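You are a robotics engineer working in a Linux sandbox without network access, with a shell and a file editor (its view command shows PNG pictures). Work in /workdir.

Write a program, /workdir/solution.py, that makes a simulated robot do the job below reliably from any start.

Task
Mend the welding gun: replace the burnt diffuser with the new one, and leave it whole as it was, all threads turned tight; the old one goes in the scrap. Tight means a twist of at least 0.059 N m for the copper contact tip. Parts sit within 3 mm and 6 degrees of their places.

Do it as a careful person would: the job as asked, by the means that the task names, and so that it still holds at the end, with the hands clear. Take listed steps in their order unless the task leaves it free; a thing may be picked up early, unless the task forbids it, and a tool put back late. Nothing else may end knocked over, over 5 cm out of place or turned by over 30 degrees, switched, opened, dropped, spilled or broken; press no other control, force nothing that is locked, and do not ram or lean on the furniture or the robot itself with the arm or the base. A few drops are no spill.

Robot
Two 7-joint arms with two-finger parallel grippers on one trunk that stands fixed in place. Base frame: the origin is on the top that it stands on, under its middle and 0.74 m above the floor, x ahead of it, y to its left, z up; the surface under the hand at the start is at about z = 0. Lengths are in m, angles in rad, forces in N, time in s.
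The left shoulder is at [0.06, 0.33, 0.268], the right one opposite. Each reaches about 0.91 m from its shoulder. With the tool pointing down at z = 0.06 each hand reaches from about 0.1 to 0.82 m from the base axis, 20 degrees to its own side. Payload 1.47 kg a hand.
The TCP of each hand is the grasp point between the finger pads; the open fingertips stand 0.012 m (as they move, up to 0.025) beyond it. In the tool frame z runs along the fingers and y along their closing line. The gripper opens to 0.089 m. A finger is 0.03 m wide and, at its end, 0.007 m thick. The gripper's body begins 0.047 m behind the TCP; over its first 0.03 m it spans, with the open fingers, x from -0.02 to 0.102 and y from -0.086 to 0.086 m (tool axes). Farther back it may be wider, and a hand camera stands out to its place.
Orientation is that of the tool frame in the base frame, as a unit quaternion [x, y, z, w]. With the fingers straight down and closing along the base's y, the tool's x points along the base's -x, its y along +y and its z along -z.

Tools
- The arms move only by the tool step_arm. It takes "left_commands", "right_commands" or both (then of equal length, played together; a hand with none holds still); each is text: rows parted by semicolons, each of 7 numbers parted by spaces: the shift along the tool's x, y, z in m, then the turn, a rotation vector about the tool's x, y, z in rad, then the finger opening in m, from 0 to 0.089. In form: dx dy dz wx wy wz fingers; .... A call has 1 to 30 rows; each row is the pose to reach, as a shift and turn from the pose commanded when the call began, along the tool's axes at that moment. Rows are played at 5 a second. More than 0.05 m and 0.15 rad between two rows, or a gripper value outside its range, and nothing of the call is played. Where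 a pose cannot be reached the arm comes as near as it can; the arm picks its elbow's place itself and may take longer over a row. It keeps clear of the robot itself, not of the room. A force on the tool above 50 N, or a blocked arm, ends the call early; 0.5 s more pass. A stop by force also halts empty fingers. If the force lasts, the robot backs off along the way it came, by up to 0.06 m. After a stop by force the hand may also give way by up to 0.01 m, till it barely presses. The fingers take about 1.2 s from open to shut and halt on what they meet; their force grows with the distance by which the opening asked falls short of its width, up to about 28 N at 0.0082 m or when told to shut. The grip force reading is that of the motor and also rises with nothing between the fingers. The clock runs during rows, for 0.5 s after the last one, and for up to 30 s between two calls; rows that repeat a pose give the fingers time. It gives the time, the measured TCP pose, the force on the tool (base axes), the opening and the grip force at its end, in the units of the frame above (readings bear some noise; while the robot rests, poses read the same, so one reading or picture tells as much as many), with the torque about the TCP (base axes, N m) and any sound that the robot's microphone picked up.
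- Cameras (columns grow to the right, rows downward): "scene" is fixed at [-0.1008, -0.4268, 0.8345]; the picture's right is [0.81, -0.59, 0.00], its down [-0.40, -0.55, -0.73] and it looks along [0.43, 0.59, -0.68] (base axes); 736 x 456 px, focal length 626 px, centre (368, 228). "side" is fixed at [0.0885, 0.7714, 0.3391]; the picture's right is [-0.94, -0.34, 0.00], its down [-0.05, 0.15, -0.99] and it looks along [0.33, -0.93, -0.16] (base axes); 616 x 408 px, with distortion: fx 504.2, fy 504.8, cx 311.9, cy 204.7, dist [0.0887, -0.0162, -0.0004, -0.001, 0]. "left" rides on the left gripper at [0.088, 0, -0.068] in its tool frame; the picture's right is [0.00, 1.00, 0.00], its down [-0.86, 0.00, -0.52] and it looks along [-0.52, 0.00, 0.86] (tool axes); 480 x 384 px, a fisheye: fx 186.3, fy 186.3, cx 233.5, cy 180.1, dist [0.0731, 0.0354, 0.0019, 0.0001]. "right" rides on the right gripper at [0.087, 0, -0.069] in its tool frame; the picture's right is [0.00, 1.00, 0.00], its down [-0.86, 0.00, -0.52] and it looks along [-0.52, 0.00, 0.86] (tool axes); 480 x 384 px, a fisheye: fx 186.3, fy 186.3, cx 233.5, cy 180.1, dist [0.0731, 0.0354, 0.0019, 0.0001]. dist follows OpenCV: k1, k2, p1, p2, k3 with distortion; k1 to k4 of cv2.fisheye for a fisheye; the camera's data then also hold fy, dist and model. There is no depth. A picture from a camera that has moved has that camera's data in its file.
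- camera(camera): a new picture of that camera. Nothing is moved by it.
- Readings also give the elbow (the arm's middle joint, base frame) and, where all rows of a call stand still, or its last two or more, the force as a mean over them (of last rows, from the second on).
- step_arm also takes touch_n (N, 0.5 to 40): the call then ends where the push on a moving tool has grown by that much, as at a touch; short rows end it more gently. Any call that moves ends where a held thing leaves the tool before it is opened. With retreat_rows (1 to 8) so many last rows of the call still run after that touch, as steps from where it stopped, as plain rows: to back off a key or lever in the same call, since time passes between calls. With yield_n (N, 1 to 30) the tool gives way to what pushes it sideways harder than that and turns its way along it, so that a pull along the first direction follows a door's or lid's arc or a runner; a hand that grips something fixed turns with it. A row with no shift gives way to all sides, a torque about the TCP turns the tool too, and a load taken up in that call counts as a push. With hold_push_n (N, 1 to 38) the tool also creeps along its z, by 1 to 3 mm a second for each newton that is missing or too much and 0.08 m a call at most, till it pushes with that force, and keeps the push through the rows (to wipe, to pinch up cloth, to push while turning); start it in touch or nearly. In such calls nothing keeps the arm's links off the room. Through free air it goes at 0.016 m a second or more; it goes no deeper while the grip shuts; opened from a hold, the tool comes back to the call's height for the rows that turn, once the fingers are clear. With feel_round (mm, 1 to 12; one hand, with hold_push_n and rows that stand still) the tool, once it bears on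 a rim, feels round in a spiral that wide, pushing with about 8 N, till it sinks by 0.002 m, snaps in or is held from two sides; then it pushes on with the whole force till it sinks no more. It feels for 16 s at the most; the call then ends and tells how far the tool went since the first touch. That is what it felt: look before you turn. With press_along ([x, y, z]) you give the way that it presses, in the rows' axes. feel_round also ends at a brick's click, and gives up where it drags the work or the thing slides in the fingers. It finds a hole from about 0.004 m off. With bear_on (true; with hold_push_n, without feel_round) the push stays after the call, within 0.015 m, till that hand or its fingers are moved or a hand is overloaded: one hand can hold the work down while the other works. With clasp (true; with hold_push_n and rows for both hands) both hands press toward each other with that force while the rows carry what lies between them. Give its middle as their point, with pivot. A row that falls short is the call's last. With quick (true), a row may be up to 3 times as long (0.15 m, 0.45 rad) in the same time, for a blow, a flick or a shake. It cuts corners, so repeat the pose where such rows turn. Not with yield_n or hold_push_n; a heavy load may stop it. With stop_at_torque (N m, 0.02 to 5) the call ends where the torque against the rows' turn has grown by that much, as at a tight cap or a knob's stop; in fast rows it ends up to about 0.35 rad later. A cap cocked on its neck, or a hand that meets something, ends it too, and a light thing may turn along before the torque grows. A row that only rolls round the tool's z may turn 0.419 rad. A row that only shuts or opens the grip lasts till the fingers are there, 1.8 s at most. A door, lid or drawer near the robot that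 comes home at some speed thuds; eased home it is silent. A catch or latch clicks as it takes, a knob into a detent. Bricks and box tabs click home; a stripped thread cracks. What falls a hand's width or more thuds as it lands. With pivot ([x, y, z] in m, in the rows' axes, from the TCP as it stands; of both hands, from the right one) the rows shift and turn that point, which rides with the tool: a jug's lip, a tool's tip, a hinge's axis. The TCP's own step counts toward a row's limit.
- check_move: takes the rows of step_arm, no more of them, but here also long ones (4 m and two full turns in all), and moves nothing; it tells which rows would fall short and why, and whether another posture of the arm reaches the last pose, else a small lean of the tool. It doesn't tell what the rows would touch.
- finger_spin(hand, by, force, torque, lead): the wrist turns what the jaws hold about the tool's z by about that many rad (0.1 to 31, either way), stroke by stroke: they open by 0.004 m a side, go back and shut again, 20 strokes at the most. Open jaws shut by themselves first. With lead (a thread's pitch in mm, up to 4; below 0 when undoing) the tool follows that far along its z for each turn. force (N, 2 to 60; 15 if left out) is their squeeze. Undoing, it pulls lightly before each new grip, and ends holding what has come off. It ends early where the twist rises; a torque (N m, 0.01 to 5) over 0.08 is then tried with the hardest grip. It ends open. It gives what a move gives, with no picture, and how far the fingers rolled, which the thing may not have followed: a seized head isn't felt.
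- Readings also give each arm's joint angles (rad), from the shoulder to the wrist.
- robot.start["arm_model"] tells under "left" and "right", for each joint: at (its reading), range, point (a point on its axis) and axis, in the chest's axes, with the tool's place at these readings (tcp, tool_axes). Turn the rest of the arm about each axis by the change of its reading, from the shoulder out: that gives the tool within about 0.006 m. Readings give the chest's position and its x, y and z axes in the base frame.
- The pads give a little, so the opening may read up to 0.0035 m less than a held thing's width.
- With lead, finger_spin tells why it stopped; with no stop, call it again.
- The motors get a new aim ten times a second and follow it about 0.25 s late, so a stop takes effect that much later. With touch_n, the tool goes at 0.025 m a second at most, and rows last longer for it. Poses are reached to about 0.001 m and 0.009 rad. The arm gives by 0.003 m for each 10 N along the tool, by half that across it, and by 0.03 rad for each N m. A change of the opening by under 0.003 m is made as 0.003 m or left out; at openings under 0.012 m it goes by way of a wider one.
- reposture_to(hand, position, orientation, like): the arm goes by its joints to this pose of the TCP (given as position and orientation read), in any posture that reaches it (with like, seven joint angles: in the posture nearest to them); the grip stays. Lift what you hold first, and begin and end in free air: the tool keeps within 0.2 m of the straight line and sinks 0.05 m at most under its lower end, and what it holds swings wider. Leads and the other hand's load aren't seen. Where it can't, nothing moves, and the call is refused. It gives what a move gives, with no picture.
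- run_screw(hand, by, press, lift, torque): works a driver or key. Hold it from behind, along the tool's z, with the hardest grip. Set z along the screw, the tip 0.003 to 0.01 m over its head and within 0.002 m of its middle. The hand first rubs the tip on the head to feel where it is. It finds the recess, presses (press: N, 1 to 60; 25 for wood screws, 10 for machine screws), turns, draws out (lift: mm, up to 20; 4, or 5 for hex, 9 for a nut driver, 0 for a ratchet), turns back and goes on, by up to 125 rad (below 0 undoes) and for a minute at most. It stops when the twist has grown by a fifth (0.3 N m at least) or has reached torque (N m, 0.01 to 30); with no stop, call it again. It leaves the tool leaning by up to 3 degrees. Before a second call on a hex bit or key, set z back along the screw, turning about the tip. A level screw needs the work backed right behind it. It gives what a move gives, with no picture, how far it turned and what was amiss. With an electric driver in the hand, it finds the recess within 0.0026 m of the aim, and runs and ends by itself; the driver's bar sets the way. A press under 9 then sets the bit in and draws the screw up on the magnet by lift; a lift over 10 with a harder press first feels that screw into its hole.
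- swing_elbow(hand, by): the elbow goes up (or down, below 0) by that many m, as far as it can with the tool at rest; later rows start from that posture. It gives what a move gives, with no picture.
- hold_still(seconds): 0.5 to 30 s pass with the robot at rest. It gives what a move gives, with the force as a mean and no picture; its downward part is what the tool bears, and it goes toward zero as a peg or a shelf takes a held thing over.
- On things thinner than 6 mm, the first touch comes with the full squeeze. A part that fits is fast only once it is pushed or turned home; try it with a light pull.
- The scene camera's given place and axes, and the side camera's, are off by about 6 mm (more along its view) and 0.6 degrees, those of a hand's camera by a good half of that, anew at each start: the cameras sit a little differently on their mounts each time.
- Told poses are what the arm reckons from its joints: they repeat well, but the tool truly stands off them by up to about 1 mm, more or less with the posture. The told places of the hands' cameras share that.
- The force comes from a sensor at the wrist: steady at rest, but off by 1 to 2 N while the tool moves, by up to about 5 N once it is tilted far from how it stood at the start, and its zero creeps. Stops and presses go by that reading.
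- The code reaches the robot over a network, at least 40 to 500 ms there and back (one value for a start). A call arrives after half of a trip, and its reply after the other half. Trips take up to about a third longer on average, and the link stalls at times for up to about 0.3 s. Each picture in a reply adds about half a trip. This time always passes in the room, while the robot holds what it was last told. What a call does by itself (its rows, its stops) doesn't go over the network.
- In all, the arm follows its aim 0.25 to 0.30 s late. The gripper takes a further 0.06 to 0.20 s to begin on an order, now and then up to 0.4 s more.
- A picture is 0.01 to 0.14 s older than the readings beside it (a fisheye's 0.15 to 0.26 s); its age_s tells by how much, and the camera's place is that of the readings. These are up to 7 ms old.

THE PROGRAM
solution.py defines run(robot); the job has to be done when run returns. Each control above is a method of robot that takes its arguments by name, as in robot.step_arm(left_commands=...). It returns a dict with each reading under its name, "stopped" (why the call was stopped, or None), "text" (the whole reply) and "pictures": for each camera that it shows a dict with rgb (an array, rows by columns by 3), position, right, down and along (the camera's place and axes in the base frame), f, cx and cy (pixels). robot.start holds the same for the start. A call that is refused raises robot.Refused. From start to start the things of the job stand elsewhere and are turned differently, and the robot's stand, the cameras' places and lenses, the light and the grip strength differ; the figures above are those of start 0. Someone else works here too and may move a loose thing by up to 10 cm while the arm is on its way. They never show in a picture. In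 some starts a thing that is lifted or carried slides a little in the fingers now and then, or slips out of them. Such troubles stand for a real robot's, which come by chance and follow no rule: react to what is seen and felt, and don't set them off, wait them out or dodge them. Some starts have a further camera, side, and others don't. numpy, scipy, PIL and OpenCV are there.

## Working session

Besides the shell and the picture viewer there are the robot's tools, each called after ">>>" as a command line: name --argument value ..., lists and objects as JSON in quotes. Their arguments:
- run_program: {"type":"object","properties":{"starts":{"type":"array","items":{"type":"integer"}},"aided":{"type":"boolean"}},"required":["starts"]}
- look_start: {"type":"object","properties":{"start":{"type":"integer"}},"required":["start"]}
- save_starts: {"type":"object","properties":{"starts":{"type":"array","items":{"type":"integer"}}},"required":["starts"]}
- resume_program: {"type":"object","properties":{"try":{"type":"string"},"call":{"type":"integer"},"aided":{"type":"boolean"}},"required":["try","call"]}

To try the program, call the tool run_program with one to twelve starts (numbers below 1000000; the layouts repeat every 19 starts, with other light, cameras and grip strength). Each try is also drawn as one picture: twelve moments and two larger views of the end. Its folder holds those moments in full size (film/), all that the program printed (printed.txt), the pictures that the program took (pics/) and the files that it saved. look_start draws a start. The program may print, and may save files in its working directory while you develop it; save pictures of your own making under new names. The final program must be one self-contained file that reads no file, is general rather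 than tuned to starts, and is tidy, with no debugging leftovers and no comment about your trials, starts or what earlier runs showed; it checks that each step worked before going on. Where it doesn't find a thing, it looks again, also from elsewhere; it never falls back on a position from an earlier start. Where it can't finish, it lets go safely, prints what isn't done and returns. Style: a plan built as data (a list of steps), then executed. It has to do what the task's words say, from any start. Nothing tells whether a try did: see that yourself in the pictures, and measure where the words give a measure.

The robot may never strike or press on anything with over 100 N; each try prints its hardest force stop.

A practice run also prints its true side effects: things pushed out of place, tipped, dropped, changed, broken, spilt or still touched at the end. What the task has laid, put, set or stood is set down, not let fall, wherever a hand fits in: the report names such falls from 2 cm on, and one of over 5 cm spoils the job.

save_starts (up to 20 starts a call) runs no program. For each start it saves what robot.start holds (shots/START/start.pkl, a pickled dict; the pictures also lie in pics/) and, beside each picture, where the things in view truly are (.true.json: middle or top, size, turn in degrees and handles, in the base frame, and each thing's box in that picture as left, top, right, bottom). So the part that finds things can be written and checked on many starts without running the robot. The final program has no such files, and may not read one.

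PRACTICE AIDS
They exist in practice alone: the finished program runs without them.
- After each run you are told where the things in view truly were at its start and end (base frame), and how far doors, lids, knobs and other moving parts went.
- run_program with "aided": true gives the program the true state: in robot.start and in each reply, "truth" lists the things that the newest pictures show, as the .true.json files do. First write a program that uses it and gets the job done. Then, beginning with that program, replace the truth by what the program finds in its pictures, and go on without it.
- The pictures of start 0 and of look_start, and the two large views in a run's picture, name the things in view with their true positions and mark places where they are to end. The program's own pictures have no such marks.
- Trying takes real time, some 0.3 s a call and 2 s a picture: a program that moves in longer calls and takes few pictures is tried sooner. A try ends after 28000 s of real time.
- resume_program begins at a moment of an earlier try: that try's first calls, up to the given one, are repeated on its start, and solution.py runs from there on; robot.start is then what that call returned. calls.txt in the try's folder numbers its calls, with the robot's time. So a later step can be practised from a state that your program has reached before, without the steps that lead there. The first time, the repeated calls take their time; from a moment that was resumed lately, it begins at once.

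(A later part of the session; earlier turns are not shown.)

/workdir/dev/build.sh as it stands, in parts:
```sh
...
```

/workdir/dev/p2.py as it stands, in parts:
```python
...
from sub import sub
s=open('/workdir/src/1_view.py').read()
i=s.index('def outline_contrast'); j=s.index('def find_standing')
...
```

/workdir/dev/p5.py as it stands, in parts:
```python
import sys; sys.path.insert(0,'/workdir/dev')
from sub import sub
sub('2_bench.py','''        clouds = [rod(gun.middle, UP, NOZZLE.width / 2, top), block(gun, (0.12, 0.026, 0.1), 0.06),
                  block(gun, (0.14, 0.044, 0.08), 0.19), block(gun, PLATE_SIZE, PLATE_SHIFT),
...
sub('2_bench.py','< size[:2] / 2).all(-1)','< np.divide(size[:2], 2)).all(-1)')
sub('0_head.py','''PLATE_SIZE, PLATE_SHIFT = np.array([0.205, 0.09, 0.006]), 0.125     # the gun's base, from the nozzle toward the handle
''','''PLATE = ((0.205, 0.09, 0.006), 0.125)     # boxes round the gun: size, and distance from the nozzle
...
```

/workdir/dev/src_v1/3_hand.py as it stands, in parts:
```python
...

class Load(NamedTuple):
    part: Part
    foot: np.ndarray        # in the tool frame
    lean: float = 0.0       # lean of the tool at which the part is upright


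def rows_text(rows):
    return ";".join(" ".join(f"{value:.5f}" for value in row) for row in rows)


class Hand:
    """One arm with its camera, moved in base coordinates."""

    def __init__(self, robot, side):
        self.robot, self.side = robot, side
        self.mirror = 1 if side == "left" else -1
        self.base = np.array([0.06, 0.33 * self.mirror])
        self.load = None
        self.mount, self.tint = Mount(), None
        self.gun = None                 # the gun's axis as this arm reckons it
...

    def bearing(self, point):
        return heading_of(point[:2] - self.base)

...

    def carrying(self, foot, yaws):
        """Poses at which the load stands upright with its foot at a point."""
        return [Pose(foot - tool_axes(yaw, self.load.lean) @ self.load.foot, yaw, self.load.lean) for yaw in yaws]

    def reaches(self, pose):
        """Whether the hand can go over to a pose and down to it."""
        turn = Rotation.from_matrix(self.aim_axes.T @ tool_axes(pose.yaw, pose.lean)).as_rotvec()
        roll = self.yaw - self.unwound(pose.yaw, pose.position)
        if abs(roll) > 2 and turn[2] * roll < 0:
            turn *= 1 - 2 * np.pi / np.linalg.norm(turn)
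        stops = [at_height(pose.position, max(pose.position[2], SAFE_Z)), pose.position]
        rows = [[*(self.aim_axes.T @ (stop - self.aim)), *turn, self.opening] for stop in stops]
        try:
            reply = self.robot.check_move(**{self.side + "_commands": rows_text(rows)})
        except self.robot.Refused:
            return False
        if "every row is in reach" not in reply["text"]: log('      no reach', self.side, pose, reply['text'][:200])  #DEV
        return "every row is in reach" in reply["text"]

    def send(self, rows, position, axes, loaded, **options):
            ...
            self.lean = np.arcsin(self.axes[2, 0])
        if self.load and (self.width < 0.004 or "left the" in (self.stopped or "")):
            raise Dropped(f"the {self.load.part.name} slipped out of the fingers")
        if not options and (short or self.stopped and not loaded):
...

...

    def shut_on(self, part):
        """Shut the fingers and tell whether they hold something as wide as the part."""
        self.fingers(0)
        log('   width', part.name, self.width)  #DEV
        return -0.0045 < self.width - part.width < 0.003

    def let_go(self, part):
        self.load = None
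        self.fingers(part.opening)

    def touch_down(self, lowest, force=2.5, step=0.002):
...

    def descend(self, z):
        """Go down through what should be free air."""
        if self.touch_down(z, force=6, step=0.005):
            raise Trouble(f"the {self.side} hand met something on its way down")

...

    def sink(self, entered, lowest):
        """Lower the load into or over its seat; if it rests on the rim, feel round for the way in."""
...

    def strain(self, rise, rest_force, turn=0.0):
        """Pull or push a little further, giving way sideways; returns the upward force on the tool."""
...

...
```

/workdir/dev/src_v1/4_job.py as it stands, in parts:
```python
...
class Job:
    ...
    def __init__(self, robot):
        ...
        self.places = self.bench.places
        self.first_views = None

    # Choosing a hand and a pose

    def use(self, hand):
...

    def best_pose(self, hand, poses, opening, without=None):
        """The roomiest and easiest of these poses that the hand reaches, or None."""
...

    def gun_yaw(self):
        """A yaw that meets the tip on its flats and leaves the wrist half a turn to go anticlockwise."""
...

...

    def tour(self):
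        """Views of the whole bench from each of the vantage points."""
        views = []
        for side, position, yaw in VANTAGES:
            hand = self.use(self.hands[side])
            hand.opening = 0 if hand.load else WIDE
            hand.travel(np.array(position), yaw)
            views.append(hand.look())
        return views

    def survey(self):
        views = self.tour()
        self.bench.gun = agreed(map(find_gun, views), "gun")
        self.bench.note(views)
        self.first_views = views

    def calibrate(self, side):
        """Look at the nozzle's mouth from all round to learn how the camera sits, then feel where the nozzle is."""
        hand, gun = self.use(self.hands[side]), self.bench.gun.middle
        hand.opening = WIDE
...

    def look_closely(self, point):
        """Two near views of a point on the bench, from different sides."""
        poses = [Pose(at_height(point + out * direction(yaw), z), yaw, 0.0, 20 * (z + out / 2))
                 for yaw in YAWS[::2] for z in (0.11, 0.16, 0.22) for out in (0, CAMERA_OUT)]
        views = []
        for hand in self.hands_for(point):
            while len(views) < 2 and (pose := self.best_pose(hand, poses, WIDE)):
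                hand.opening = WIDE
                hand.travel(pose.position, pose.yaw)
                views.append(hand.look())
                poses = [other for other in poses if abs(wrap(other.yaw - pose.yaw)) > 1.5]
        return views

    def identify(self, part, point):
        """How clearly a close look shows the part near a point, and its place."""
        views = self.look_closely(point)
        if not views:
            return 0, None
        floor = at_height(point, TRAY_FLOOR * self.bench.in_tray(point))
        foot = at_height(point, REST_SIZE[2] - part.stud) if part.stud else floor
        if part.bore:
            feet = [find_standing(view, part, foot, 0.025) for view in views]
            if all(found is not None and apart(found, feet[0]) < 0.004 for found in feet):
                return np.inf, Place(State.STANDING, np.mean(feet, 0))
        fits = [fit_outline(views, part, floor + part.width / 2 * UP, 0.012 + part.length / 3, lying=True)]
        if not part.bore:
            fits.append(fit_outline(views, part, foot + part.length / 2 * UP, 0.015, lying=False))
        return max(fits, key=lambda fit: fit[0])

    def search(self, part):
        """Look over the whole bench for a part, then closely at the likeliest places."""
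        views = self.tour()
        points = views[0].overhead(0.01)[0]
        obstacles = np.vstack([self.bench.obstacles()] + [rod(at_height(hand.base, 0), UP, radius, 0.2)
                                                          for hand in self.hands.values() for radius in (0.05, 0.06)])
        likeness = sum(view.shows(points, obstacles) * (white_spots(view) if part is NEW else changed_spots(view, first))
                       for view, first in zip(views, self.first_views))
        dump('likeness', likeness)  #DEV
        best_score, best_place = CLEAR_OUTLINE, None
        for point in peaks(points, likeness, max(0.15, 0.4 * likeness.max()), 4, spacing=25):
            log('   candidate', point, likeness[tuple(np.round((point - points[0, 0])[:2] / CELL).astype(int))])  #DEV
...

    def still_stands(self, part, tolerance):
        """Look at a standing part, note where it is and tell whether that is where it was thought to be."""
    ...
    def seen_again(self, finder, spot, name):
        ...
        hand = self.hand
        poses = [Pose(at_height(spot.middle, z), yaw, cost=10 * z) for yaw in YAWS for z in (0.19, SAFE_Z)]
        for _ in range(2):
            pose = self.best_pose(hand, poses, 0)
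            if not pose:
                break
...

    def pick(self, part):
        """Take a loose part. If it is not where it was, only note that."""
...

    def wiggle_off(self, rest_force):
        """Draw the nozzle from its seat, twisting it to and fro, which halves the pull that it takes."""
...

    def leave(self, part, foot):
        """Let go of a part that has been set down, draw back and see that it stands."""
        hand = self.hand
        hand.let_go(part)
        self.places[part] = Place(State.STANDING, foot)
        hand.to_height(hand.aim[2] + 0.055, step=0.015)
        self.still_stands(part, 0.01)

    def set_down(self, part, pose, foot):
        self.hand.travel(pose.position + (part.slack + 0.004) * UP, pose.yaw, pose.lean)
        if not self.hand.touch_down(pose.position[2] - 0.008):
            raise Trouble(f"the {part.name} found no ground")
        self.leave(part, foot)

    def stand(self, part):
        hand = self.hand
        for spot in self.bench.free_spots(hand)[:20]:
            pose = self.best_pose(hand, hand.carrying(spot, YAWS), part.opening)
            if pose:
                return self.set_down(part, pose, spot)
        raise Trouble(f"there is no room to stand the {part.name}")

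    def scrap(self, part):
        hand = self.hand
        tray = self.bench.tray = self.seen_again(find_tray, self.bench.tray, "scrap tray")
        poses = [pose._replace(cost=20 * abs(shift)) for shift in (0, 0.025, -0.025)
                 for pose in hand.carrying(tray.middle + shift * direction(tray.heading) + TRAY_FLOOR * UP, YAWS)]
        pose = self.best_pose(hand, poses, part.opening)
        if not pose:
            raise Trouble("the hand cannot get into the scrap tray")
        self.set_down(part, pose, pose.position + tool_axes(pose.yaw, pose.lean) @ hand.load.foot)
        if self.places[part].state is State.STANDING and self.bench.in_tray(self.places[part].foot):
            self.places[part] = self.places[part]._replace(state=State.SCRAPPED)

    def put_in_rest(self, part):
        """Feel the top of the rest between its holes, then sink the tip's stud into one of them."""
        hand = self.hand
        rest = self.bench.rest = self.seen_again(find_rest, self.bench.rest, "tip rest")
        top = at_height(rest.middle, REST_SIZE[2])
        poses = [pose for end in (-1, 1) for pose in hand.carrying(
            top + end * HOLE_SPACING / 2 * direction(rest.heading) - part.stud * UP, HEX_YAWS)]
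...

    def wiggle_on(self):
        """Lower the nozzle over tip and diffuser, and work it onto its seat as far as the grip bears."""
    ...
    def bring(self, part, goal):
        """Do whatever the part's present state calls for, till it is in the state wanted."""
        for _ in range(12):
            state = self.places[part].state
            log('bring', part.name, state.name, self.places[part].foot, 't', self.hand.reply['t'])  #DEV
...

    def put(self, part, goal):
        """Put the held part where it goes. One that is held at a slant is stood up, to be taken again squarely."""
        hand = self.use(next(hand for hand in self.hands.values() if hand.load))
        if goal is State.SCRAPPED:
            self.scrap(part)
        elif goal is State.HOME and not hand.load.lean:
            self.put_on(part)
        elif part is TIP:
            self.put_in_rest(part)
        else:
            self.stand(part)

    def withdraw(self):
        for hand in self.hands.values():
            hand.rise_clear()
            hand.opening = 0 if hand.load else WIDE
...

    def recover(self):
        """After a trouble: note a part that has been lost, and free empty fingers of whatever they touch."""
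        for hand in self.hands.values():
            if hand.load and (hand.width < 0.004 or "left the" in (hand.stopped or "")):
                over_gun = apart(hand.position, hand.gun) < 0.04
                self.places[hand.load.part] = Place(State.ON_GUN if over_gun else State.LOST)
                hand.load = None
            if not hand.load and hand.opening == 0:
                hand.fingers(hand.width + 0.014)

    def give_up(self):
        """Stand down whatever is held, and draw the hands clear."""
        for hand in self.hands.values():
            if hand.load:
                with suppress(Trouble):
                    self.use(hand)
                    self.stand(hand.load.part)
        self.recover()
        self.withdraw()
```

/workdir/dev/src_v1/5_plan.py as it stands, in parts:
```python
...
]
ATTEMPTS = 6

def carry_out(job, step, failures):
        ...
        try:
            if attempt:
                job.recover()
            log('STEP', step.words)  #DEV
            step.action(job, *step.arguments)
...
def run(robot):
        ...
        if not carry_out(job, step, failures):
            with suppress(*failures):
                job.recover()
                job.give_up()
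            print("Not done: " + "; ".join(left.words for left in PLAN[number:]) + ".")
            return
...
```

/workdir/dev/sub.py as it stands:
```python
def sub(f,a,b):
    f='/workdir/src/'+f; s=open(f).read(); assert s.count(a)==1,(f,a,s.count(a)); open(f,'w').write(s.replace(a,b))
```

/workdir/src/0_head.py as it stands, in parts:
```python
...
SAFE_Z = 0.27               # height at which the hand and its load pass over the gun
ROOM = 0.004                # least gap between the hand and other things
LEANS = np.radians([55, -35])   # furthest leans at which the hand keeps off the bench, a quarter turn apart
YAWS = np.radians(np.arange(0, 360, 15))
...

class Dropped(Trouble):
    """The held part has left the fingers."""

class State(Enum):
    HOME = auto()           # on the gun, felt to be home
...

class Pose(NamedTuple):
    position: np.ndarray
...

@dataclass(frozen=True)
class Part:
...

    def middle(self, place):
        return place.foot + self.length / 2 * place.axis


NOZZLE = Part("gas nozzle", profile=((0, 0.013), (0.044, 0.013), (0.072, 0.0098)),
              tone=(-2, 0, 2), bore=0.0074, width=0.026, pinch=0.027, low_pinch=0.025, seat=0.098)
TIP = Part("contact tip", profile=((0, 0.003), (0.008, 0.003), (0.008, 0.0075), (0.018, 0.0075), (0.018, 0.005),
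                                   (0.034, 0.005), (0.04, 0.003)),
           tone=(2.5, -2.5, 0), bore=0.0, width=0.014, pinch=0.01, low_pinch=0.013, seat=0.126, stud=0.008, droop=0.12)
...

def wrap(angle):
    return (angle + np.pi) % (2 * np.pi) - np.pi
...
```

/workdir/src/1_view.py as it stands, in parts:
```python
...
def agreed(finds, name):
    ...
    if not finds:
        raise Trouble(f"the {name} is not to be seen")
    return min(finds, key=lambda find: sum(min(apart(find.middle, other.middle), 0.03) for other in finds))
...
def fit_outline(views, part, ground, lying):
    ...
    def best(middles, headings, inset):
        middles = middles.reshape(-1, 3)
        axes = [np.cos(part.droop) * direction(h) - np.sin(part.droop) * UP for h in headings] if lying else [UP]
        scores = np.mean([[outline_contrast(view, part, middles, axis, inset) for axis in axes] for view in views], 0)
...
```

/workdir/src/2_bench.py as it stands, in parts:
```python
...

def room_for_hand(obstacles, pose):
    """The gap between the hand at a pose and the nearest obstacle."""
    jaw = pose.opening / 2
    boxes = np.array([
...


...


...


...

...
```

```bash
cd /workdir; cat > dev/p6.py <<'EOF'
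import sys; sys.path.insert(0,'/workdir/dev')
from sub import sub
def cut(f,a,b,new):
    f='/workdir/src/'+f; s=open(f).read(); i=s.index(a); j=s.index(b,i); open(f,'w').write(s[:i]+new+s[j:])
# ---- head
cut('0_head.py','class Pose(','@dataclass','')
sub('0_head.py','''def wrap(angle):''','''class Load(NamedTuple):
    """How a part sits in the hand."""
    part: Part
    foot: np.ndarray        # the point that it is put down on, in the tool frame
    lean: float = 0.0       # lean of the tool at which it is put down
    heading: float = None   # if it then lies: its heading, counted from the tool's yaw
    doubts: int = 0         # troubles since it was taken


class Pose(NamedTuple):
    position: np.ndarray
    yaw: float
    lean: float = 0.0
    opening: float = WIDE
    cost: float = 0.0
    load: Load = None       # what the hand will hold if it shuts there


def wrap(angle):''')
sub('0_head.py','''ROOM = 0.004                # least gap between the hand and other things
''','''ROOM, LEAST_ROOM = 0.004, 0.002     # gap between the hand and other things
''')
sub('0_head.py','''
    def middle(self, place):
        return place.foot + self.length / 2 * place.axis
''','''
    def middle(self, place):
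        return place.foot + self.length / 2 * place.axis

    def lying(self, middle, heading):
        axis = np.cos(self.droop) * direction(heading) - np.sin(self.droop) * UP
        return Place(State.LYING, middle - self.length / 2 * axis, axis)
''')
sub('1_view.py','''[np.cos(part.droop) * direction(h) - np.sin(part.droop) * UP for h in headings] if''','''[part.lying(UP, heading).axis for heading in headings] if''')
# ---- bench
cut('2_bench.py','def room_for_hand','class Bench','''def room_for_hand(obstacles, pose):
    """The gap between the hand at a pose and the nearest obstacle."""
    boxes = np.array([
        (0, 0.018, 0.03, pose.opening + 0.017, 0.014),      # fingertips: x and z of the middle, then the size
        (0, -0.009, 0.03, pose.opening + 0.026, 0.04),      # fingers
        (0, -0.045, 0.02, pose.opening + 0.1, 0.05),        # their links
        (0.004, -0.062, 0.056, 0.104, 0.036),               # lower body
        (0, -0.14, 0.074, 0.1, 0.12),                       # upper body
        (-0.045, -0.102, 0.024, 0.036, 0.038),              # block on its back
        (0.075, -0.098, 0.075, 0.026, 0.062),               # camera
        (0, -0.27, 0.1, 0.1, 0.14)])                        # wrist
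    points = (obstacles - pose.position) @ tool_axes(pose.yaw, pose.lean)
    gaps = np.maximum(np.abs(points[:, None] - np.insert(boxes[:, :2], 1, 0, axis=1)) - boxes[:, 2:] / 2, 0)
    return np.sqrt((gaps ** 2).sum(2).min())


def fingertips(yaw, lean, share):
    """From the TCP to a point on the fingertips' edge: -1 is their lower corner and 1 the upper."""
    return tool_axes(yaw, lean) @ [share * np.sign(lean) * FINGER_WIDTH / 2, 0, FINGERTIP]


def standing_grasps(part, place):
    """Poses that take a standing part; the hand leans only if there is no room otherwise."""
    for lean, yaw in product((0.0, 0.3, -0.3, 0.6), HEX_YAWS if part is TIP else YAWS):
        position = at_height(place.foot - fingertips(yaw, lean, -abs(lean)),
                             place.foot[2] + part.pinch - fingertips(yaw, lean, -1)[2])
        load = Load(part, (place.foot - position) @ tool_axes(yaw, lean), lean)
        yield Pose(position, yaw, lean, part.opening, 2 * (lean != 0) + abs(lean), load)


def righting_grasps(part, place):
    """Poses that take a lying part at such a lean that the opposite lean makes it upright."""
    middle = part.middle(place)
    for lean, axis in product(LEANS, (place.axis, -place.axis) if part is NEW else (place.axis,)):
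        foot, yaw = middle - part.length / 2 * axis, heading_of(axis) + np.pi * (lean < 0)
        position = at_height(foot + part.low_pinch * axis - fingertips(yaw, lean, 1),
                             middle[2] - part.width / 2 + 0.002 - fingertips(yaw, lean, -1)[2])
        load = Load(part, (foot - position) @ tool_axes(yaw, lean), lean - np.sign(lean) * (np.pi / 2 + part.droop))
        yield Pose(position, yaw, lean, part.opening, 0.0, load)


def any_grasps(part, place):
    """Poses that take a part anyhow, only to move it; best across its middle and from straight above."""
    middle = part.middle(place)
    under = middle - (part.length if place.state is State.STANDING else part.width) / 2 * UP
    for turn, lean, end, rise, gap in product(YAWS, (0.0, 0.55, -0.55, 0.95), (0, -1, 1), (0, 0.25), (0.014, 0.006)):
        yaw, slant = heading_of(place.axis) + turn, abs(np.sin(turn))
        opening = part.length * slant + part.width * abs(np.cos(turn)) + gap
        shift = end * max(0.4 * part.length * (slant < 0.1), 0.011 * (lean == 0))
        position = middle + shift * direction(yaw) + (0.002 + (rise - 0.5) * part.width) * UP - fingertips(yaw, lean, -1)
        cost = abs(np.sin(2 * turn)) + 0.5 * slant + abs(lean) + 0.4 * abs(end) + 2 * rise - 50 * gap
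        if opening <= WIDE:
            yield Pose(position, yaw, lean, opening, cost, Load(part, (under - position) @ tool_axes(yaw, lean), lean, -turn))


''')
# ---- hand
cut('3_hand.py','class Load(','def rows_text','')
cut('3_hand.py','    def carrying','    def reaches','''    def carrying(self, foot, yaws):
        """Poses at which the load's foot is at a point."""
        lean = self.load.lean
        return [Pose(foot - tool_axes(yaw, lean) @ self.load.foot, yaw, lean, self.loose()) for yaw in yaws]

    def loose(self):
        """An opening that frees what is held."""
        return min(self.width + 0.017, WIDE)

    def cost(self, pose, obstacles, least_room):
        """How cramped and awkward a pose is; infinite if it will not do."""
        wrist = abs(wrap(pose.yaw - self.bearing(pose.position) - np.pi))
        room = room_for_hand(obstacles, pose) if wrist < 2.85 else 0
        if room < least_room:
            return np.inf
        return pose.cost - 100 * min(room, 0.02) + max(wrist - 1.6, 0) + 0.05 * abs(wrap(pose.yaw - self.yaw))

''')
sub('3_hand.py','''    def let_go(self, part):
        self.load = None
        self.fingers(part.opening)
''','''    def let_go(self):
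        self.load = None
        self.fingers(self.loose())
''')
sub('3_hand.py','''    def descend(self, z):
        """Go down through what should be free air."""
        if self.touch_down(z, force=6, step=0.005):
''','''    def descend(self, z):
        """Go down through what should be free air; a touch at the very end does not matter."""
        if self.touch_down(z, force=6, step=0.005) and self.position[2] > z + 0.003:
''')
cut('3_hand.py','    def sink(','    def strain','''    def sink(self, goal, aside, entered, depth):
        """Lower the load into or over its seat, whose rim it should reach with the TCP at the goal.

        The load may have slid in the fingers, so the rim's height is first felt a little aside.
        """
        self.move(goal + aside + self.load.part.slack * UP)
        if not self.touch_down(goal[2] - 0.01):
            raise Trouble(f"the {self.load.part.name} did not meet its seat")
        rim = self.position[2]
        for shift in (0, 0.0025, -0.0025, 0.005, -0.005):
            self.to_height(rim + 0.003, step=0.01)
            self.move(at_height(goal + shift * direction(self.yaw), rim + 0.003))
            self.touch_down(rim - depth)
            if self.position[2] > rim - entered:
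                log('   feel', shift)  #DEV
                self.feel_in()
            if self.position[2] <= rim - entered:
                log('   sunk', self.position - at_height(goal, rim), rim - goal[2])  #DEV
                return
        raise Trouble(f"the {self.load.part.name} does not go in")

''')
# ---- job
J='4_job.py'
sub(J,'''        self.first_views = None
''','''        self.first_views = None
        self.vain_tours = 0
        self.leads = []                 # places already looked at for a part that is missing
''')
cut(J,'    def best_pose','    def gun_yaw','''    def best_pose(self, hand, poses, without=None, least_room=ROOM):
        """The roomiest and easiest of these poses that the hand reaches, or None."""
        obstacles = self.bench.obstacles(without)
        costed = [pose._replace(cost=hand.cost(pose, obstacles, least_room)) for pose in poses]
        ranked = sorted((pose for pose in costed if pose.cost < np.inf), key=lambda pose: pose.cost)
        if ranked:
            self.use(hand).rise_clear()
        pose = next(filter(hand.reaches, ranked[:60]), None)
        log('   pose', hand.side, len(ranked), pose and pose[:5], pose and room_for_hand(obstacles, pose))  #DEV
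        return pose

''')
cut(J,'    def tour','    def calibrate','''    def tour(self):
        """Views of the whole bench from the vantage points, which are shifted after each tour that was in vain."""
        detour = np.array([DETOURS[self.vain_tours % len(DETOURS)], 0, 0])
        self.vain_tours += 1
        views = []
        for side, position, yaw in VANTAGES:
            hand = self.use(self.hands[side])
            hand.opening = 0 if hand.load else WIDE
            hand.travel(position + detour, yaw)
            views.append(hand.look())
        return views

    def survey(self):
        views = self.tour()
        self.bench.gun = agreed(map(find_gun, views), "gun")
        self.bench.note(views)
        self.first_views, self.vain_tours = views, 0

''')
cut(J,'    def look_closely','    def still_stands','''    def look_closely(self, point):
        """Two near views of a point on the bench, from different sides and with little in the way."""
        obstacles = self.bench.obstacles()
        tall = cKDTree(obstacles[obstacles[:, 2] > 0.03])
        poses = []
        for yaw, z, out in product(YAWS[::2], (0.11, 0.16, 0.22), (0, CAMERA[0])):
            position = at_height(point + out * direction(yaw), z)
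            clear = tall.query(np.linspace(point, position + tool_axes(yaw) @ CAMERA, 20)[5:])[0].min()
            poses.append(Pose(position, yaw, cost=20 * (z + out / 2) - 200 * min(clear, 0.03)))
        views = []
        for hand in self.hands_for(point):
            while len(views) < 2 and (pose := self.best_pose(hand, poses)):
                hand.opening = WIDE
                hand.travel(pose.position, pose.yaw)
                views.append(hand.look())
                poses = [other for other in poses if abs(wrap(other.yaw - pose.yaw)) > 1.5]
        return views

    def identify(self, part, point):
        """How clearly a close look shows the part near a point, and its place."""
        views = self.look_closely(point)
        if not views:
            return 0, None
        reach = 0.015 + part.length / 3
        if part.bore:
            feet = [find_standing(view, part, self.bench.ground(point), reach) for view in views]
            if all(foot is not None and apart(foot, feet[0]) < 0.004 for foot in feet):
                return 1, Place(State.STANDING, self.bench.ground(np.mean(feet, 0)))
        around = level_grid(point, reach, 0.002)
        fits = [fit_outline(views, part, self.bench.ground(around), lying=True)]
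        if not part.bore:
            fits.append(fit_outline(views, part, self.bench.ground(around, part.stud), lying=False))
        return max(fits, key=lambda fit: fit[0])

    def search(self, part):
        """Look over the whole bench for a part, then closely at the likeliest places."""
        views = self.tour()
        with suppress(Trouble):
            self.bench.note(views)
        points = views[0].overhead(0.012)[0]
        obstacles = np.vstack([self.bench.obstacles()] + [rod(at_height(hand.base, 0), UP, radius, 0.2)
                                                          for hand in self.hands.values() for radius in (0.05, 0.06)])
        obstacles = obstacles[(obstacles[:, 2] > 0.03) | (part is NEW)]
        likeness = sum((view.shows(points, obstacles) + 0.15)
                       * (white_spots(view) if part is NEW else changed_spots(view, first, part))
                       for view, first in zip(views, self.first_views))
        for lead in self.leads:
            likeness[apart(points, lead) < 0.03] *= 0.6
        dump('likeness', likeness)  #DEV
        best_score, best_place = FAINT_OUTLINE, None
        for point in peaks(points, likeness, max(0.15, 0.4 * likeness.max()), 4, spacing=25):
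            log('   candidate', point, likeness[tuple(np.round((point - points[0, 0])[:2] / CELL).astype(int))])  #DEV
            self.leads.append(point)
            score, place = self.identify(part, point)
            if score > best_score:
                best_score, best_place = score, place
            if best_score > CLEAR_OUTLINE:
                self.vain_tours = 0
                break
        if best_place is None:
            raise Trouble(f"the {part.name} is not to be seen")
        scrapped = part is BURNT and self.bench.in_tray(part.middle(best_place))
        self.places[part] = best_place._replace(state=State.SCRAPPED) if scrapped else best_place

''')
sub(J,'''        poses = [Pose(at_height(spot.middle, z), yaw, cost=10 * z) for yaw in YAWS for z in (0.19, SAFE_Z)]
        for _ in range(2):
            pose = self.best_pose(hand, poses, 0)
''','''        poses = [Pose(at_height(spot.middle, z), yaw, 0.0, hand.width, 10 * z) for yaw in YAWS for z in (0.19, SAFE_Z)]
        for _ in range(2):
            pose = self.best_pose(hand, poses)
''')
cut(J,'    def pick(','    def wiggle_off','''    def choose_grasp(self, part):
        """The hand and the pose with which to take a loose part, if possible in a way that leaves it upright."""
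        place = self.places[part]
        goal = self.bench.tray if part is BURNT else self.bench.gun
        ways = [(standing_grasps if place.state is State.STANDING else righting_grasps, ROOM), (any_grasps, LEAST_ROOM)]
        for (grasps, room), hand in product(ways[part is BURNT:], self.hands_for(place.foot, goal.middle)):
            if pose := self.best_pose(hand, grasps(part, place), part, room):
                return hand, pose
        self.places[part] = Place(State.LOST)
        raise Trouble(f"neither hand can get at the {part.name}")

    def pick(self, part):
        """Take a loose part. If it is not where it was, only note that."""
        place = self.places[part]
        hand, pose = self.choose_grasp(part)
        hand.opening = pose.opening
        hand.travel(pose.position + 0.055 * UP, pose.yaw, pose.lean)
        if place.state is State.STANDING:
            for height, tolerance in ((0.055, 0.006), (0, 0.004)):
                if not height:
                    hand.descend(pose.position[2])
                if not self.still_stands(part, tolerance):
                    return
                hand.move(at_height(pose.position + self.places[part].foot - place.foot, hand.aim[2]))
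        self.places[part] = Place(State.LOST)
        if place.state is State.LYING:
            hand.descend(pose.position[2])
        if not hand.shut_on(part, anyhow=pose.load.heading is not None):
            raise Trouble(f"the fingers missed the {part.name}")
        self.lift(pose.load, hand.aim[2] + 0.03)

    def lift(self, load, z):
        self.hand.load, self.leads = load, []
        self.places[load.part] = Place(State.HELD)
        self.hand.to_height(z, step=0.01)

    def grip_on_gun(self, part, foot):
        """Shut the fingers on a part whose foot is at this height on the gun; returns the force felt before that."""
        hand = self.hand
        hand.rise_clear()
        hand.opening = part.opening
        hand.travel(at_height(hand.gun, foot + part.grip + 0.05), self.gun_yaw())
        hand.descend(foot + part.grip)
        rest_force = hand.force
        if not hand.shut_on(part):
            self.places[part] = Place(State.LOST)
            raise Trouble(f"the {part.name} is not on the gun")
        return rest_force

    def take_off(self, part):
        """Take a part off the gun, with a hand that also reaches the place where it goes."""
        goal = {TIP: self.bench.rest, BURNT: self.bench.tray}.get(part, self.bench.gun)
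        self.use(self.hands_for(self.bench.gun.middle, goal.middle)[0])
        foot = part.seat
        if part is not TIP and self.places[part].state is State.ON_GUN:
            foot = max(self.feel_top(part) - part.length, foot)
        rest_force = self.grip_on_gun(part, foot)
        self.places[part] = Place(State.ON_GUN)
        if part is NOZZLE:
            self.wiggle_off(rest_force)
        elif part is TIP:
            self.unscrew(rest_force)
        self.lift(Load(part, part.grip * UP), (TIP.top if part is NOZZLE else NEW.top) + part.grip + 0.017)

''')
sub('3_hand.py','''    def shut_on(self, part):
        """Shut the fingers and tell whether they hold something as wide as the part."""
        self.fingers(0)
        log('   width', part.name, self.width)  #DEV
        return -0.0045 < self.width - part.width < 0.003
''','''    def shut_on(self, part, anyhow=False):
        """Shut the fingers and tell whether they hold something of the part's size."""
        self.fingers(0)
        log('   width', part.name, self.width)  #DEV
        if anyhow:
            return 0.005 < self.width < np.hypot(part.length, part.width)
        return -0.0045 < self.width - part.width < 0.003
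''')
cut(J,'    def leave(','    def wiggle_on','''    def leave(self, part, foot):
        """Let go of a part that has been set down, draw back and see that it stands."""
        hand, upright = self.hand, self.hand.load.heading is None
        hand.let_go()
        self.places[part] = Place(State.STANDING, foot) if upright else Place(State.LOST)
        hand.to_height(hand.aim[2] + 0.055, step=0.015)
        if upright:
            self.still_stands(part, 0.01)

    def set_down(self, part, pose):
        hand = self.hand
        hand.travel(pose.position + (part.slack + 0.004) * UP, pose.yaw, pose.lean)
        if not hand.touch_down(pose.position[2] - 0.014):
            raise Trouble(f"the {part.name} found no ground")
        self.leave(part, pose.position + tool_axes(pose.yaw, pose.lean) @ hand.load.foot)

    def put_aside(self, part):
        """Put the held part down in a free spot; if it will lie, then so that there is room to right it."""
        hand, obstacles = self.hand, self.bench.obstacles()

        def can_be_righted(spot, pose):
            place = part.lying(spot + part.width / 2 * UP, pose.yaw + hand.load.heading)
            return any(hand.cost(grasp, obstacles, 0.012) < np.inf for grasp in righting_grasps(part, place))

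        for spot in self.bench.free_spots(hand)[:20]:
            poses = [pose for pose in hand.carrying(spot, YAWS) if hand.load.heading is None or can_be_righted(spot, pose)]
            if pose := self.best_pose(hand, poses):
                return self.set_down(part, pose)
        raise Trouble(f"there is no room for the {part.name}")

    def scrap(self, part):
        hand = self.hand
        tray = self.bench.tray = self.seen_again(find_tray, self.bench.tray, "scrap tray")
        poses = [pose._replace(cost=20 * abs(shift)) for shift in (0, 0.025, -0.025)
                 for pose in hand.carrying(tray.middle + shift * direction(tray.heading) + TRAY_FLOOR * UP, YAWS)]
        pose = self.best_pose(hand, poses)
        if not pose:
            raise Trouble("the hand cannot get into the scrap tray")
        self.set_down(part, pose)
        if self.places[part].state is State.STANDING and self.bench.in_tray(self.places[part].foot):
            self.places[part] = self.places[part]._replace(state=State.SCRAPPED)

    def put_in_rest(self, part):
        """Sink the tip's stud into one of the holes of its rest."""
        hand = self.hand
        rest = self.bench.rest = self.seen_again(find_rest, self.bench.rest, "tip rest")
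        top = at_height(rest.middle, REST_SIZE[2])
        poses = [pose for end in (-1, 1) for pose in hand.carrying(
            top + end * HOLE_SPACING / 2 * direction(rest.heading) - part.stud * UP, HEX_YAWS)]
        pose = self.best_pose(hand, poses, least_room=LEAST_ROOM)
        if not pose:
            raise Trouble("the hand cannot get at the tip rest")
        to_foot = tool_axes(pose.yaw, pose.lean) @ hand.load.foot
        hand.travel(pose.position + 0.06 * UP, pose.yaw, pose.lean)
        hole = find_bore(hand.look(), at_height(pose.position + to_foot, top[2]), HOLE_RADIUS, 0.014)
        if hole is None:
            raise Trouble("the hole of the tip rest is not to be seen")
        hand.sink(hole - to_foot, (top - hole) / 2, entered=0.005, depth=0.012)
        self.leave(part, hole - part.stud * UP)

    # Putting a part on the gun

    def put_on(self, part):
        """Fit the held part, then feel whether it is there with its top where it belongs."""
        hand = self.hand
        {NEW: self.slip_on, TIP: self.screw_in, NOZZLE: self.wiggle_on}[part]()
        hand.let_go()
        self.places[part] = Place(State.ON_GUN)
        excess = self.feel_top(part) - part.top
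        if part is not TIP and 0.0005 < excess < NOZZLE_SEAT + 0.003:
            self.press_home(part)
            excess = self.feel_top(part) - part.top
        if abs(excess) > 0.0015:
            raise Trouble(f"the {part.name} is not home")
        if part is NEW:     # the bare post is just as tall
            self.grip_on_gun(part, part.seat)
            hand.let_go()
        self.places[part] = Place(State.HOME)

    def onto_post(self, part, yaw, entered, depth):
        hand = self.hand
        goal = at_height(hand.gun, NEW.top + part.grip)
        hand.travel(goal + (part.slack + 0.004) * UP, yaw)
        hand.sink(goal, 0.0035 * direction(yaw + np.pi / 2), entered, depth)

    def slip_on(self):
        self.onto_post(NEW, self.gun_yaw(), entered=0.008, depth=NEW.length + 0.004)

    def screw_in(self):
        """Set the tip's stud into the thread, and turn it by half turns till it is tight."""
        hand, home, start = self.hand, TIP.seat + TIP.grip, self.gun_yaw() + np.pi
        self.onto_post(TIP, start, entered=0.003, depth=TIP.stud)
        self.places[TIP] = Place(State.ON_GUN)
        hand.let_go()
        for stroke in range(16):
            hand.move(at_height(hand.gun, home + max(0.004 - 0.0005 * stroke, 0)), start)
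            rest_twist = hand.twist
            if not hand.shut_on(TIP):
                break
            hand.roll(np.pi, step=0.2, stop_at_torque=0.06)
            if hand.stopped:
                for _ in range(6):
                    hand.roll(0.02)
                    log('   tight', stroke, (start - hand.yaw) / np.pi, hand.twist - rest_twist)  #DEV
                    if hand.twist - rest_twist > TIGHT:
                        return
            hand.fingers(TIP.opening)
            hand.roll(hand.yaw - start)
        raise Trouble("the contact tip does not come tight")

''')
sub(J,'''        for _ in range(12):
            state =''','''        for _ in range(16):
            state =''')
cut(J,'    def put(self','    def withdraw','''    def put(self, part, goal):
        """Put the held part where it goes. Unless it is held squarely and surely, it is put down to be taken again."""
        load = self.use(next(hand for hand in self.hands.values() if hand.load)).load
        if load.heading is not None and goal is not State.SCRAPPED or load.doubts > 1:
            self.put_aside(part)
        elif goal is State.SCRAPPED:
            self.scrap(part)
        elif goal is State.HOME and not (load.lean or load.doubts):
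            self.put_on(part)
        elif part is TIP:
            self.put_in_rest(part)
        else:
            self.put_aside(part)

''')
s=open('/workdir/src/4_job.py').read(); i=s.index('    def recover')
open('/workdir/src/4_job.py','w').write(s[:i]+'''    def recover(self):
        """After a trouble: note a part that has been lost, and free empty fingers of whatever they touch."""
        for hand in self.hands.values():
            if hand.dropped():
                over_gun = apart(hand.position, hand.gun) < 0.04
                self.places[hand.load.part] = Place(State.ON_GUN if over_gun else State.LOST)
                hand.load = None
            if hand.load:
                hand.load = hand.load._replace(doubts=hand.load.doubts + 1)
            elif hand.opening == 0:
                hand.let_go()

    def give_up(self):
        """Put down whatever is held, and draw the hands clear."""
        for hand in self.hands.values():
            if hand.load:
                self.put(hand.load.part, State.STANDING)
        self.withdraw()


''')
sub('3_hand.py','''        if self.load and (self.width < 0.004 or "left the" in (self.stopped or "")):
''','''        if self.dropped():
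''')
sub('3_hand.py','''    def bearing(self''','''    def dropped(self):
        return self.load is not None and (self.width < 0.004 or "left the" in (self.stopped or ""))

    def bearing(self''')
sub('3_hand.py','raise Dropped(','raise Trouble(')
cut('0_head.py','class Dropped','class State','')
sub('5_plan.py','ATTEMPTS = 6','''GIVE_UP = Step("put things down safely", Job.give_up)
ATTEMPTS = 8''')
sub('5_plan.py','''            with suppress(*failures):
                job.recover()
                job.give_up()
''','''            carry_out(job, GIVE_UP, failures)
''')
sub('5_plan.py','''            if attempt:
                job.recover()
''','''            if attempt or step is GIVE_UP:
                job.recover()
''')
EOF
python3 dev/p6.py && dev/build.sh dev && python3 -m pyflakes solution.py 2>/dev/null | head; awk 'length>120' solution.py | grep -v DEV | cut -c1-60
```

```text
1350 solution.py
    with open('truths.jsonl','a') as f: f.write(json.dumps(d
        if old is None or max(abs(a-b) for a,b in zip(p,old)
    """For each cell, how much brighter it is at the outer r
            pieces += [(h0 + (h1 - h0) * share, r0 + (r1 - r
        position = middle + shift * direction(yaw) + (0.002 
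            yield Pose(position, yaw, lean, opening, cost, L
            poses = [pose for pose in hand.carrying(spot, YA
```

```bash
cd /workdir; cat > dev/x4.py <<'EOF'
import random
_send=Hand.send; SAB={}
def send(self,rows,position,axes,loaded,**options):
    if not SAB:
        SAB['r']=random.Random(int(abs(self.position[0])*1e6)+SEED); r=SAB['r']
        SAB['due']={p:r.randint(0,n) for p,n in r.sample([(NOZZLE,4),(NOZZLE,4),(TIP,5),(TIP,5),(NEW,2),(BURNT,3)],NDROP)}
    p=self.load and self.load.part
    if p in SAB['due'] and not loaded and not options and len(rows)>=3 and np.linalg.norm(position-self.aim)>.02:
        SAB['due'][p]-=1
        if SAB['due'][p]<0:
            del SAB['due'][p]; k=SAB['r'].randint(0,len(rows)-1); log('SABOTAGE',p.name,self.aim,position,k,len(rows))
            rows=[list(r) for r in rows]+[list(rows[-1]) for _ in range(5)]
            for r in rows[k:k+3]: r[6]=self.width+.012
            rows=rows[:30]
    _send(self,rows,position,axes,loaded,**options)
Hand.send=send
SEED=0; NDROP=3
EOF
cat > dev/sumry.py <<'EOF'
import sys,glob,re
for r in sorted(glob.glob(f'/workdir/runs/{sys.argv[1]}_*'),key=lambda s:int(s.split('start')[-1])):
    L=open(r+'/log.txt').read().split('\n'); o=[r.split('start')[-1]+f"(L{int(r.split('start')[-1])%19})"]; step=''
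    for l in L:
        w=l.split()
        if not w: continue
        if w[0]=='calib' and (w[2]!='6' or float(w[-1])>.5): o.append(f'cal{w[2]}/{float(w[-1]):.2f}')
        if w[0]=='candidate': o.append('c')
        if w[0]=='SABOTAGE': o.append('!!')
        if w[0]=='outline' and len(sys.argv)>2 and o[-1][0] in 'co': o.append('o'+w[-1][1:])
        if w[0]=='bring' and ('HELD' in l): o.append('|'+w[2][:3] if w[1]!='burnt' else '|old')
        if w[0]=='bring' and ('LOST' in l or 'LYING' in l): o.append(w[3])
        if w[0]=='pose' and w[3]=='None': o.append('NOPOSE'+w[2])
        elif w[0]=='pose':
            lean=float(re.findall(r'-?\d+\.?\d*(?:e-?\d+)?',l.split('])')[1].replace('float64',''))[1])
            if lean: o.append(f'L{lean*57.3:.0f}')
        if w[0]=='feel': o.append('f'+w[1].replace('0.00',''))
        if w[0]=='sunk': v=[float(x) for x in re.findall(r'-?\d*\.\d*(?:e-?\d+)?',l)]; o.append(f's{(v[0]**2+v[1]**2)**.5*1e3:.1f}/{v[3]*1e3:.0f}')
        if w[0]=='tight': o.append(f'T{(int(w[1])+float(w[2]))/2:.2f}/{float(w[3]):.2f}')
        if w[0]=='top': o.append(f'{float(w[-1])*1e3:.1f}')
        if w[0]=='strokes' and w[1]!='9': o.append('st'+w[1])
        if w[0]=='TROUBLE': o.append('['+l[8:].replace('slipped out of the fingers','slip').replace('the ','')+']')
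        for s in ('crack',):
            if s in w: o.append(s)
    print(*o)
EOF
dev/build.sh dev dev/x4.py
```

```text
1367 solution.py
```

>>> run_program --starts '[76,77,78,79]' --aided true

```text
start 76: the program ran to its end; ended at 1002 s after 523 calls; force stops 0; side effects: none; picture: runs/037_start76/film.png
truly, at the start (base frame, m): new diffuser middle [0.379, 0.004, 0.01], turned 100.0 degrees; copper contact tip middle [0.275, 0.05, 0.146], turned -90.0 degrees; gas nozzle middle [0.275, 0.05, 0.134], turned -90.0 degrees; scrap top [0.194, 0.104, 0.004], turned 170.0 degrees; leaflet middle [0.547, 0.015, 0.133], turned -91.0 degrees; tip rest middle [0.38, -0.1, 0.009], turned -90.0 degrees; scrap tray middle [0.194, 0.104, 0.013], turned 170.0 degrees
truly, at the end (base frame, m): new diffuser middle [0.275, 0.05, 0.124], turned 82.0 degrees; gas nozzle middle [0.275, 0.05, 0.135], turned -67.0 degrees; burnt diffuser middle [0.196, 0.101, 0.014], turned -60.0 degrees; scrap top [0.194, 0.104, 0.004], turned 170.0 degrees
While trying to pull the gas nozzle off and stand it aside: the gas nozzle slipped out of the fingers.
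While trying to slip the new diffuser on: the new diffuser slipped out of the fingers.
The gun is mended.

start 77: the program ran to its end; ended at 1343 s after 1077 calls; force stops 0; side effects: none; picture: runs/037_start77/film.png
truly, at the start (base frame, m): new diffuser middle [0.086, -0.052, 0.01], turned 109.0 degrees; copper contact tip middle [0.225, 0.0, 0.146], turned -90.0 degrees; gas nozzle middle [0.225, 0.0, 0.134], turned -90.0 degrees; scrap top [0.11, 0.102, 0.004], turned -88.0 degrees; leaflet middle [0.526, -0.012, 0.133], turned -84.0 degrees; tip rest middle [0.33, -0.15, 0.009], turned -90.0 degrees; scrap tray middle [0.11, 0.102, 0.013], turned -88.0 degrees
truly, at the end (base frame, m): new diffuser middle [0.086, -0.052, 0.01], turned 109.0 degrees; copper contact tip middle [0.225, 0.0, 0.146], turned -90.0 degrees; gas nozzle middle [0.418, -0.024, 0.013], turned 9.0 degrees; burnt diffuser middle [0.225, 0.0, 0.124], turned -90.0 degrees; scrap top [0.11, 0.102, 0.004], turned -88.0 degrees; welding wire carton middle [0.59, -0.46, 0.03], turned -94.0 degrees; tip dip tin middle [0.61, 0.4, 0.028], turned -78.0 degrees; tip rest middle [0.331, -0.152, 0.009], turned -90.0 degrees
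While trying to pull the gas nozzle off and stand it aside: the gas nozzle slipped out of the fingers.
While trying to pull the gas nozzle off and stand it aside: neither hand can get at the gas nozzle.
While trying to pull the gas nozzle off and stand it aside: neither hand can get at the gas nozzle.
While trying to pull the gas nozzle off and stand it aside: neither hand can get at the gas nozzle.
While trying to pull the gas nozzle off and stand it aside: the left hand met something on its way down.
While trying to pull the gas nozzle off and stand it aside: the gas nozzle is not to be seen.
While trying to pull the gas nozzle off and stand it aside: the gas nozzle is not to be seen.
While trying to pull the gas nozzle off and stand it aside: the left hand met something on its way down.
Not done: pull the gas nozzle off and stand it aside; unscrew the contact tip and stand it in its rest; lift the burnt diffuser off and put it in the scrap; slip the new diffuser on; screw the contact tip in tight; push the gas nozzle home; draw the hands clear.

start 78: the program ran to its end; ended at 926 s after 1347 calls; force stops 0; side effects: diffuser burnt was dropped, not set down; picture: runs/037_start78/film.png
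truly, at the start (base frame, m): new diffuser middle [0.091, 0.117, 0.01], turned -92.0 degrees; copper contact tip middle [0.275, 0.0, 0.146], turned -90.0 degrees; gas nozzle middle [0.275, 0.0, 0.134], turned -90.0 degrees; scrap top [0.315, 0.167, 0.004], turned 89.0 degrees; leaflet middle [0.568, -0.077, 0.133], turned -102.0 degrees; tip rest middle [0.38, -0.15, 0.009], turned -90.0 degrees; scrap tray middle [0.315, 0.167, 0.013], turned 89.0 degrees
truly, at the end (base frame, m): new diffuser middle [0.169, 0.289, 0.009], turned 139.0 degrees; copper contact tip middle [0.38, -0.125, 0.03], turned -90.0 degrees; gas nozzle middle [0.157, 0.004, 0.036], turned -87.0 degrees; burnt diffuser middle [0.317, 0.16, 0.014], turned -60.0 degrees; scrap top [0.315, 0.167, 0.004], turned 89.0 degrees; scrap tray middle [0.315, 0.167, 0.013], turned 89.0 degrees; tip rest middle [0.38, -0.15, 0.009], turned -90.0 degrees
While trying to pull the gas nozzle off and stand it aside: the gas nozzle slipped out of the fingers.
While trying to lift the burnt diffuser off and put it in the scrap: the burnt diffuser slipped out of the fingers.
While trying to slip the new diffuser on: the new diffuser slipped out of the fingers.
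While trying to slip the new diffuser on: the left hand did not get where it was sent.
While trying to slip the new diffuser on: the left hand did not get where it was sent.
While trying to slip the new diffuser on: the left hand did not get where it was sent.
While trying to slip the new diffuser on: the left hand did not get where it was sent.
While trying to slip the new diffuser on: neither hand can get at the new diffuser.
While trying to slip the new diffuser on: neither hand can get at the new diffuser.
While trying to slip the new diffuser on: neither hand can get at the new diffuser.
Not done: slip the new diffuser on; screw the contact tip in tight; push the gas nozzle home; draw the hands clear.

start 79: the program ran to its end; ended at 1102 s after 716 calls; force stops 0; side effects: none; picture: runs/037_start79/film.png
truly, at the start (base frame, m): new diffuser middle [0.227, 0.043, 0.01], turned -142.0 degrees; copper contact tip middle [0.175, -0.05, 0.146], turned -90.0 degrees; gas nozzle middle [0.175, -0.05, 0.134], turned -90.0 degrees; scrap top [0.185, 0.2, 0.004], turned -90.0 degrees; leaflet middle [0.486, -0.051, 0.133], turned -97.0 degrees; tip rest middle [0.28, -0.2, 0.009], turned -90.0 degrees; scrap tray middle [0.185, 0.2, 0.013], turned -90.0 degrees
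truly, at the end (base frame, m): new diffuser middle [0.175, -0.05, 0.124], turned 138.0 degrees; gas nozzle middle [0.175, -0.05, 0.134], turned -15.0 degrees; burnt diffuser middle [0.188, 0.2, 0.013], turned -180.0 degrees; scrap top [0.185, 0.2, 0.004], turned -90.0 degrees; welding wire carton middle [0.54, -0.51, 0.03], turned -94.0 degrees; tip dip tin middle [0.56, 0.35, 0.028], turned -78.0 degrees; tip rest middle [0.28, -0.201, 0.009], turned -90.0 degrees; scrap tray middle [0.185, 0.2, 0.013], turned -90.0 degrees
While trying to pull the gas nozzle off and stand it aside: the gas nozzle slipped out of the fingers.
While trying to lift the burnt diffuser off and put it in the scrap: the burnt diffuser slipped out of the fingers.
While trying to lift the burnt diffuser off and put it in the scrap: the burnt diffuser is not on the gun.
While trying to slip the new diffuser on: the new diffuser slipped out of the fingers.
The gun is mended.
```

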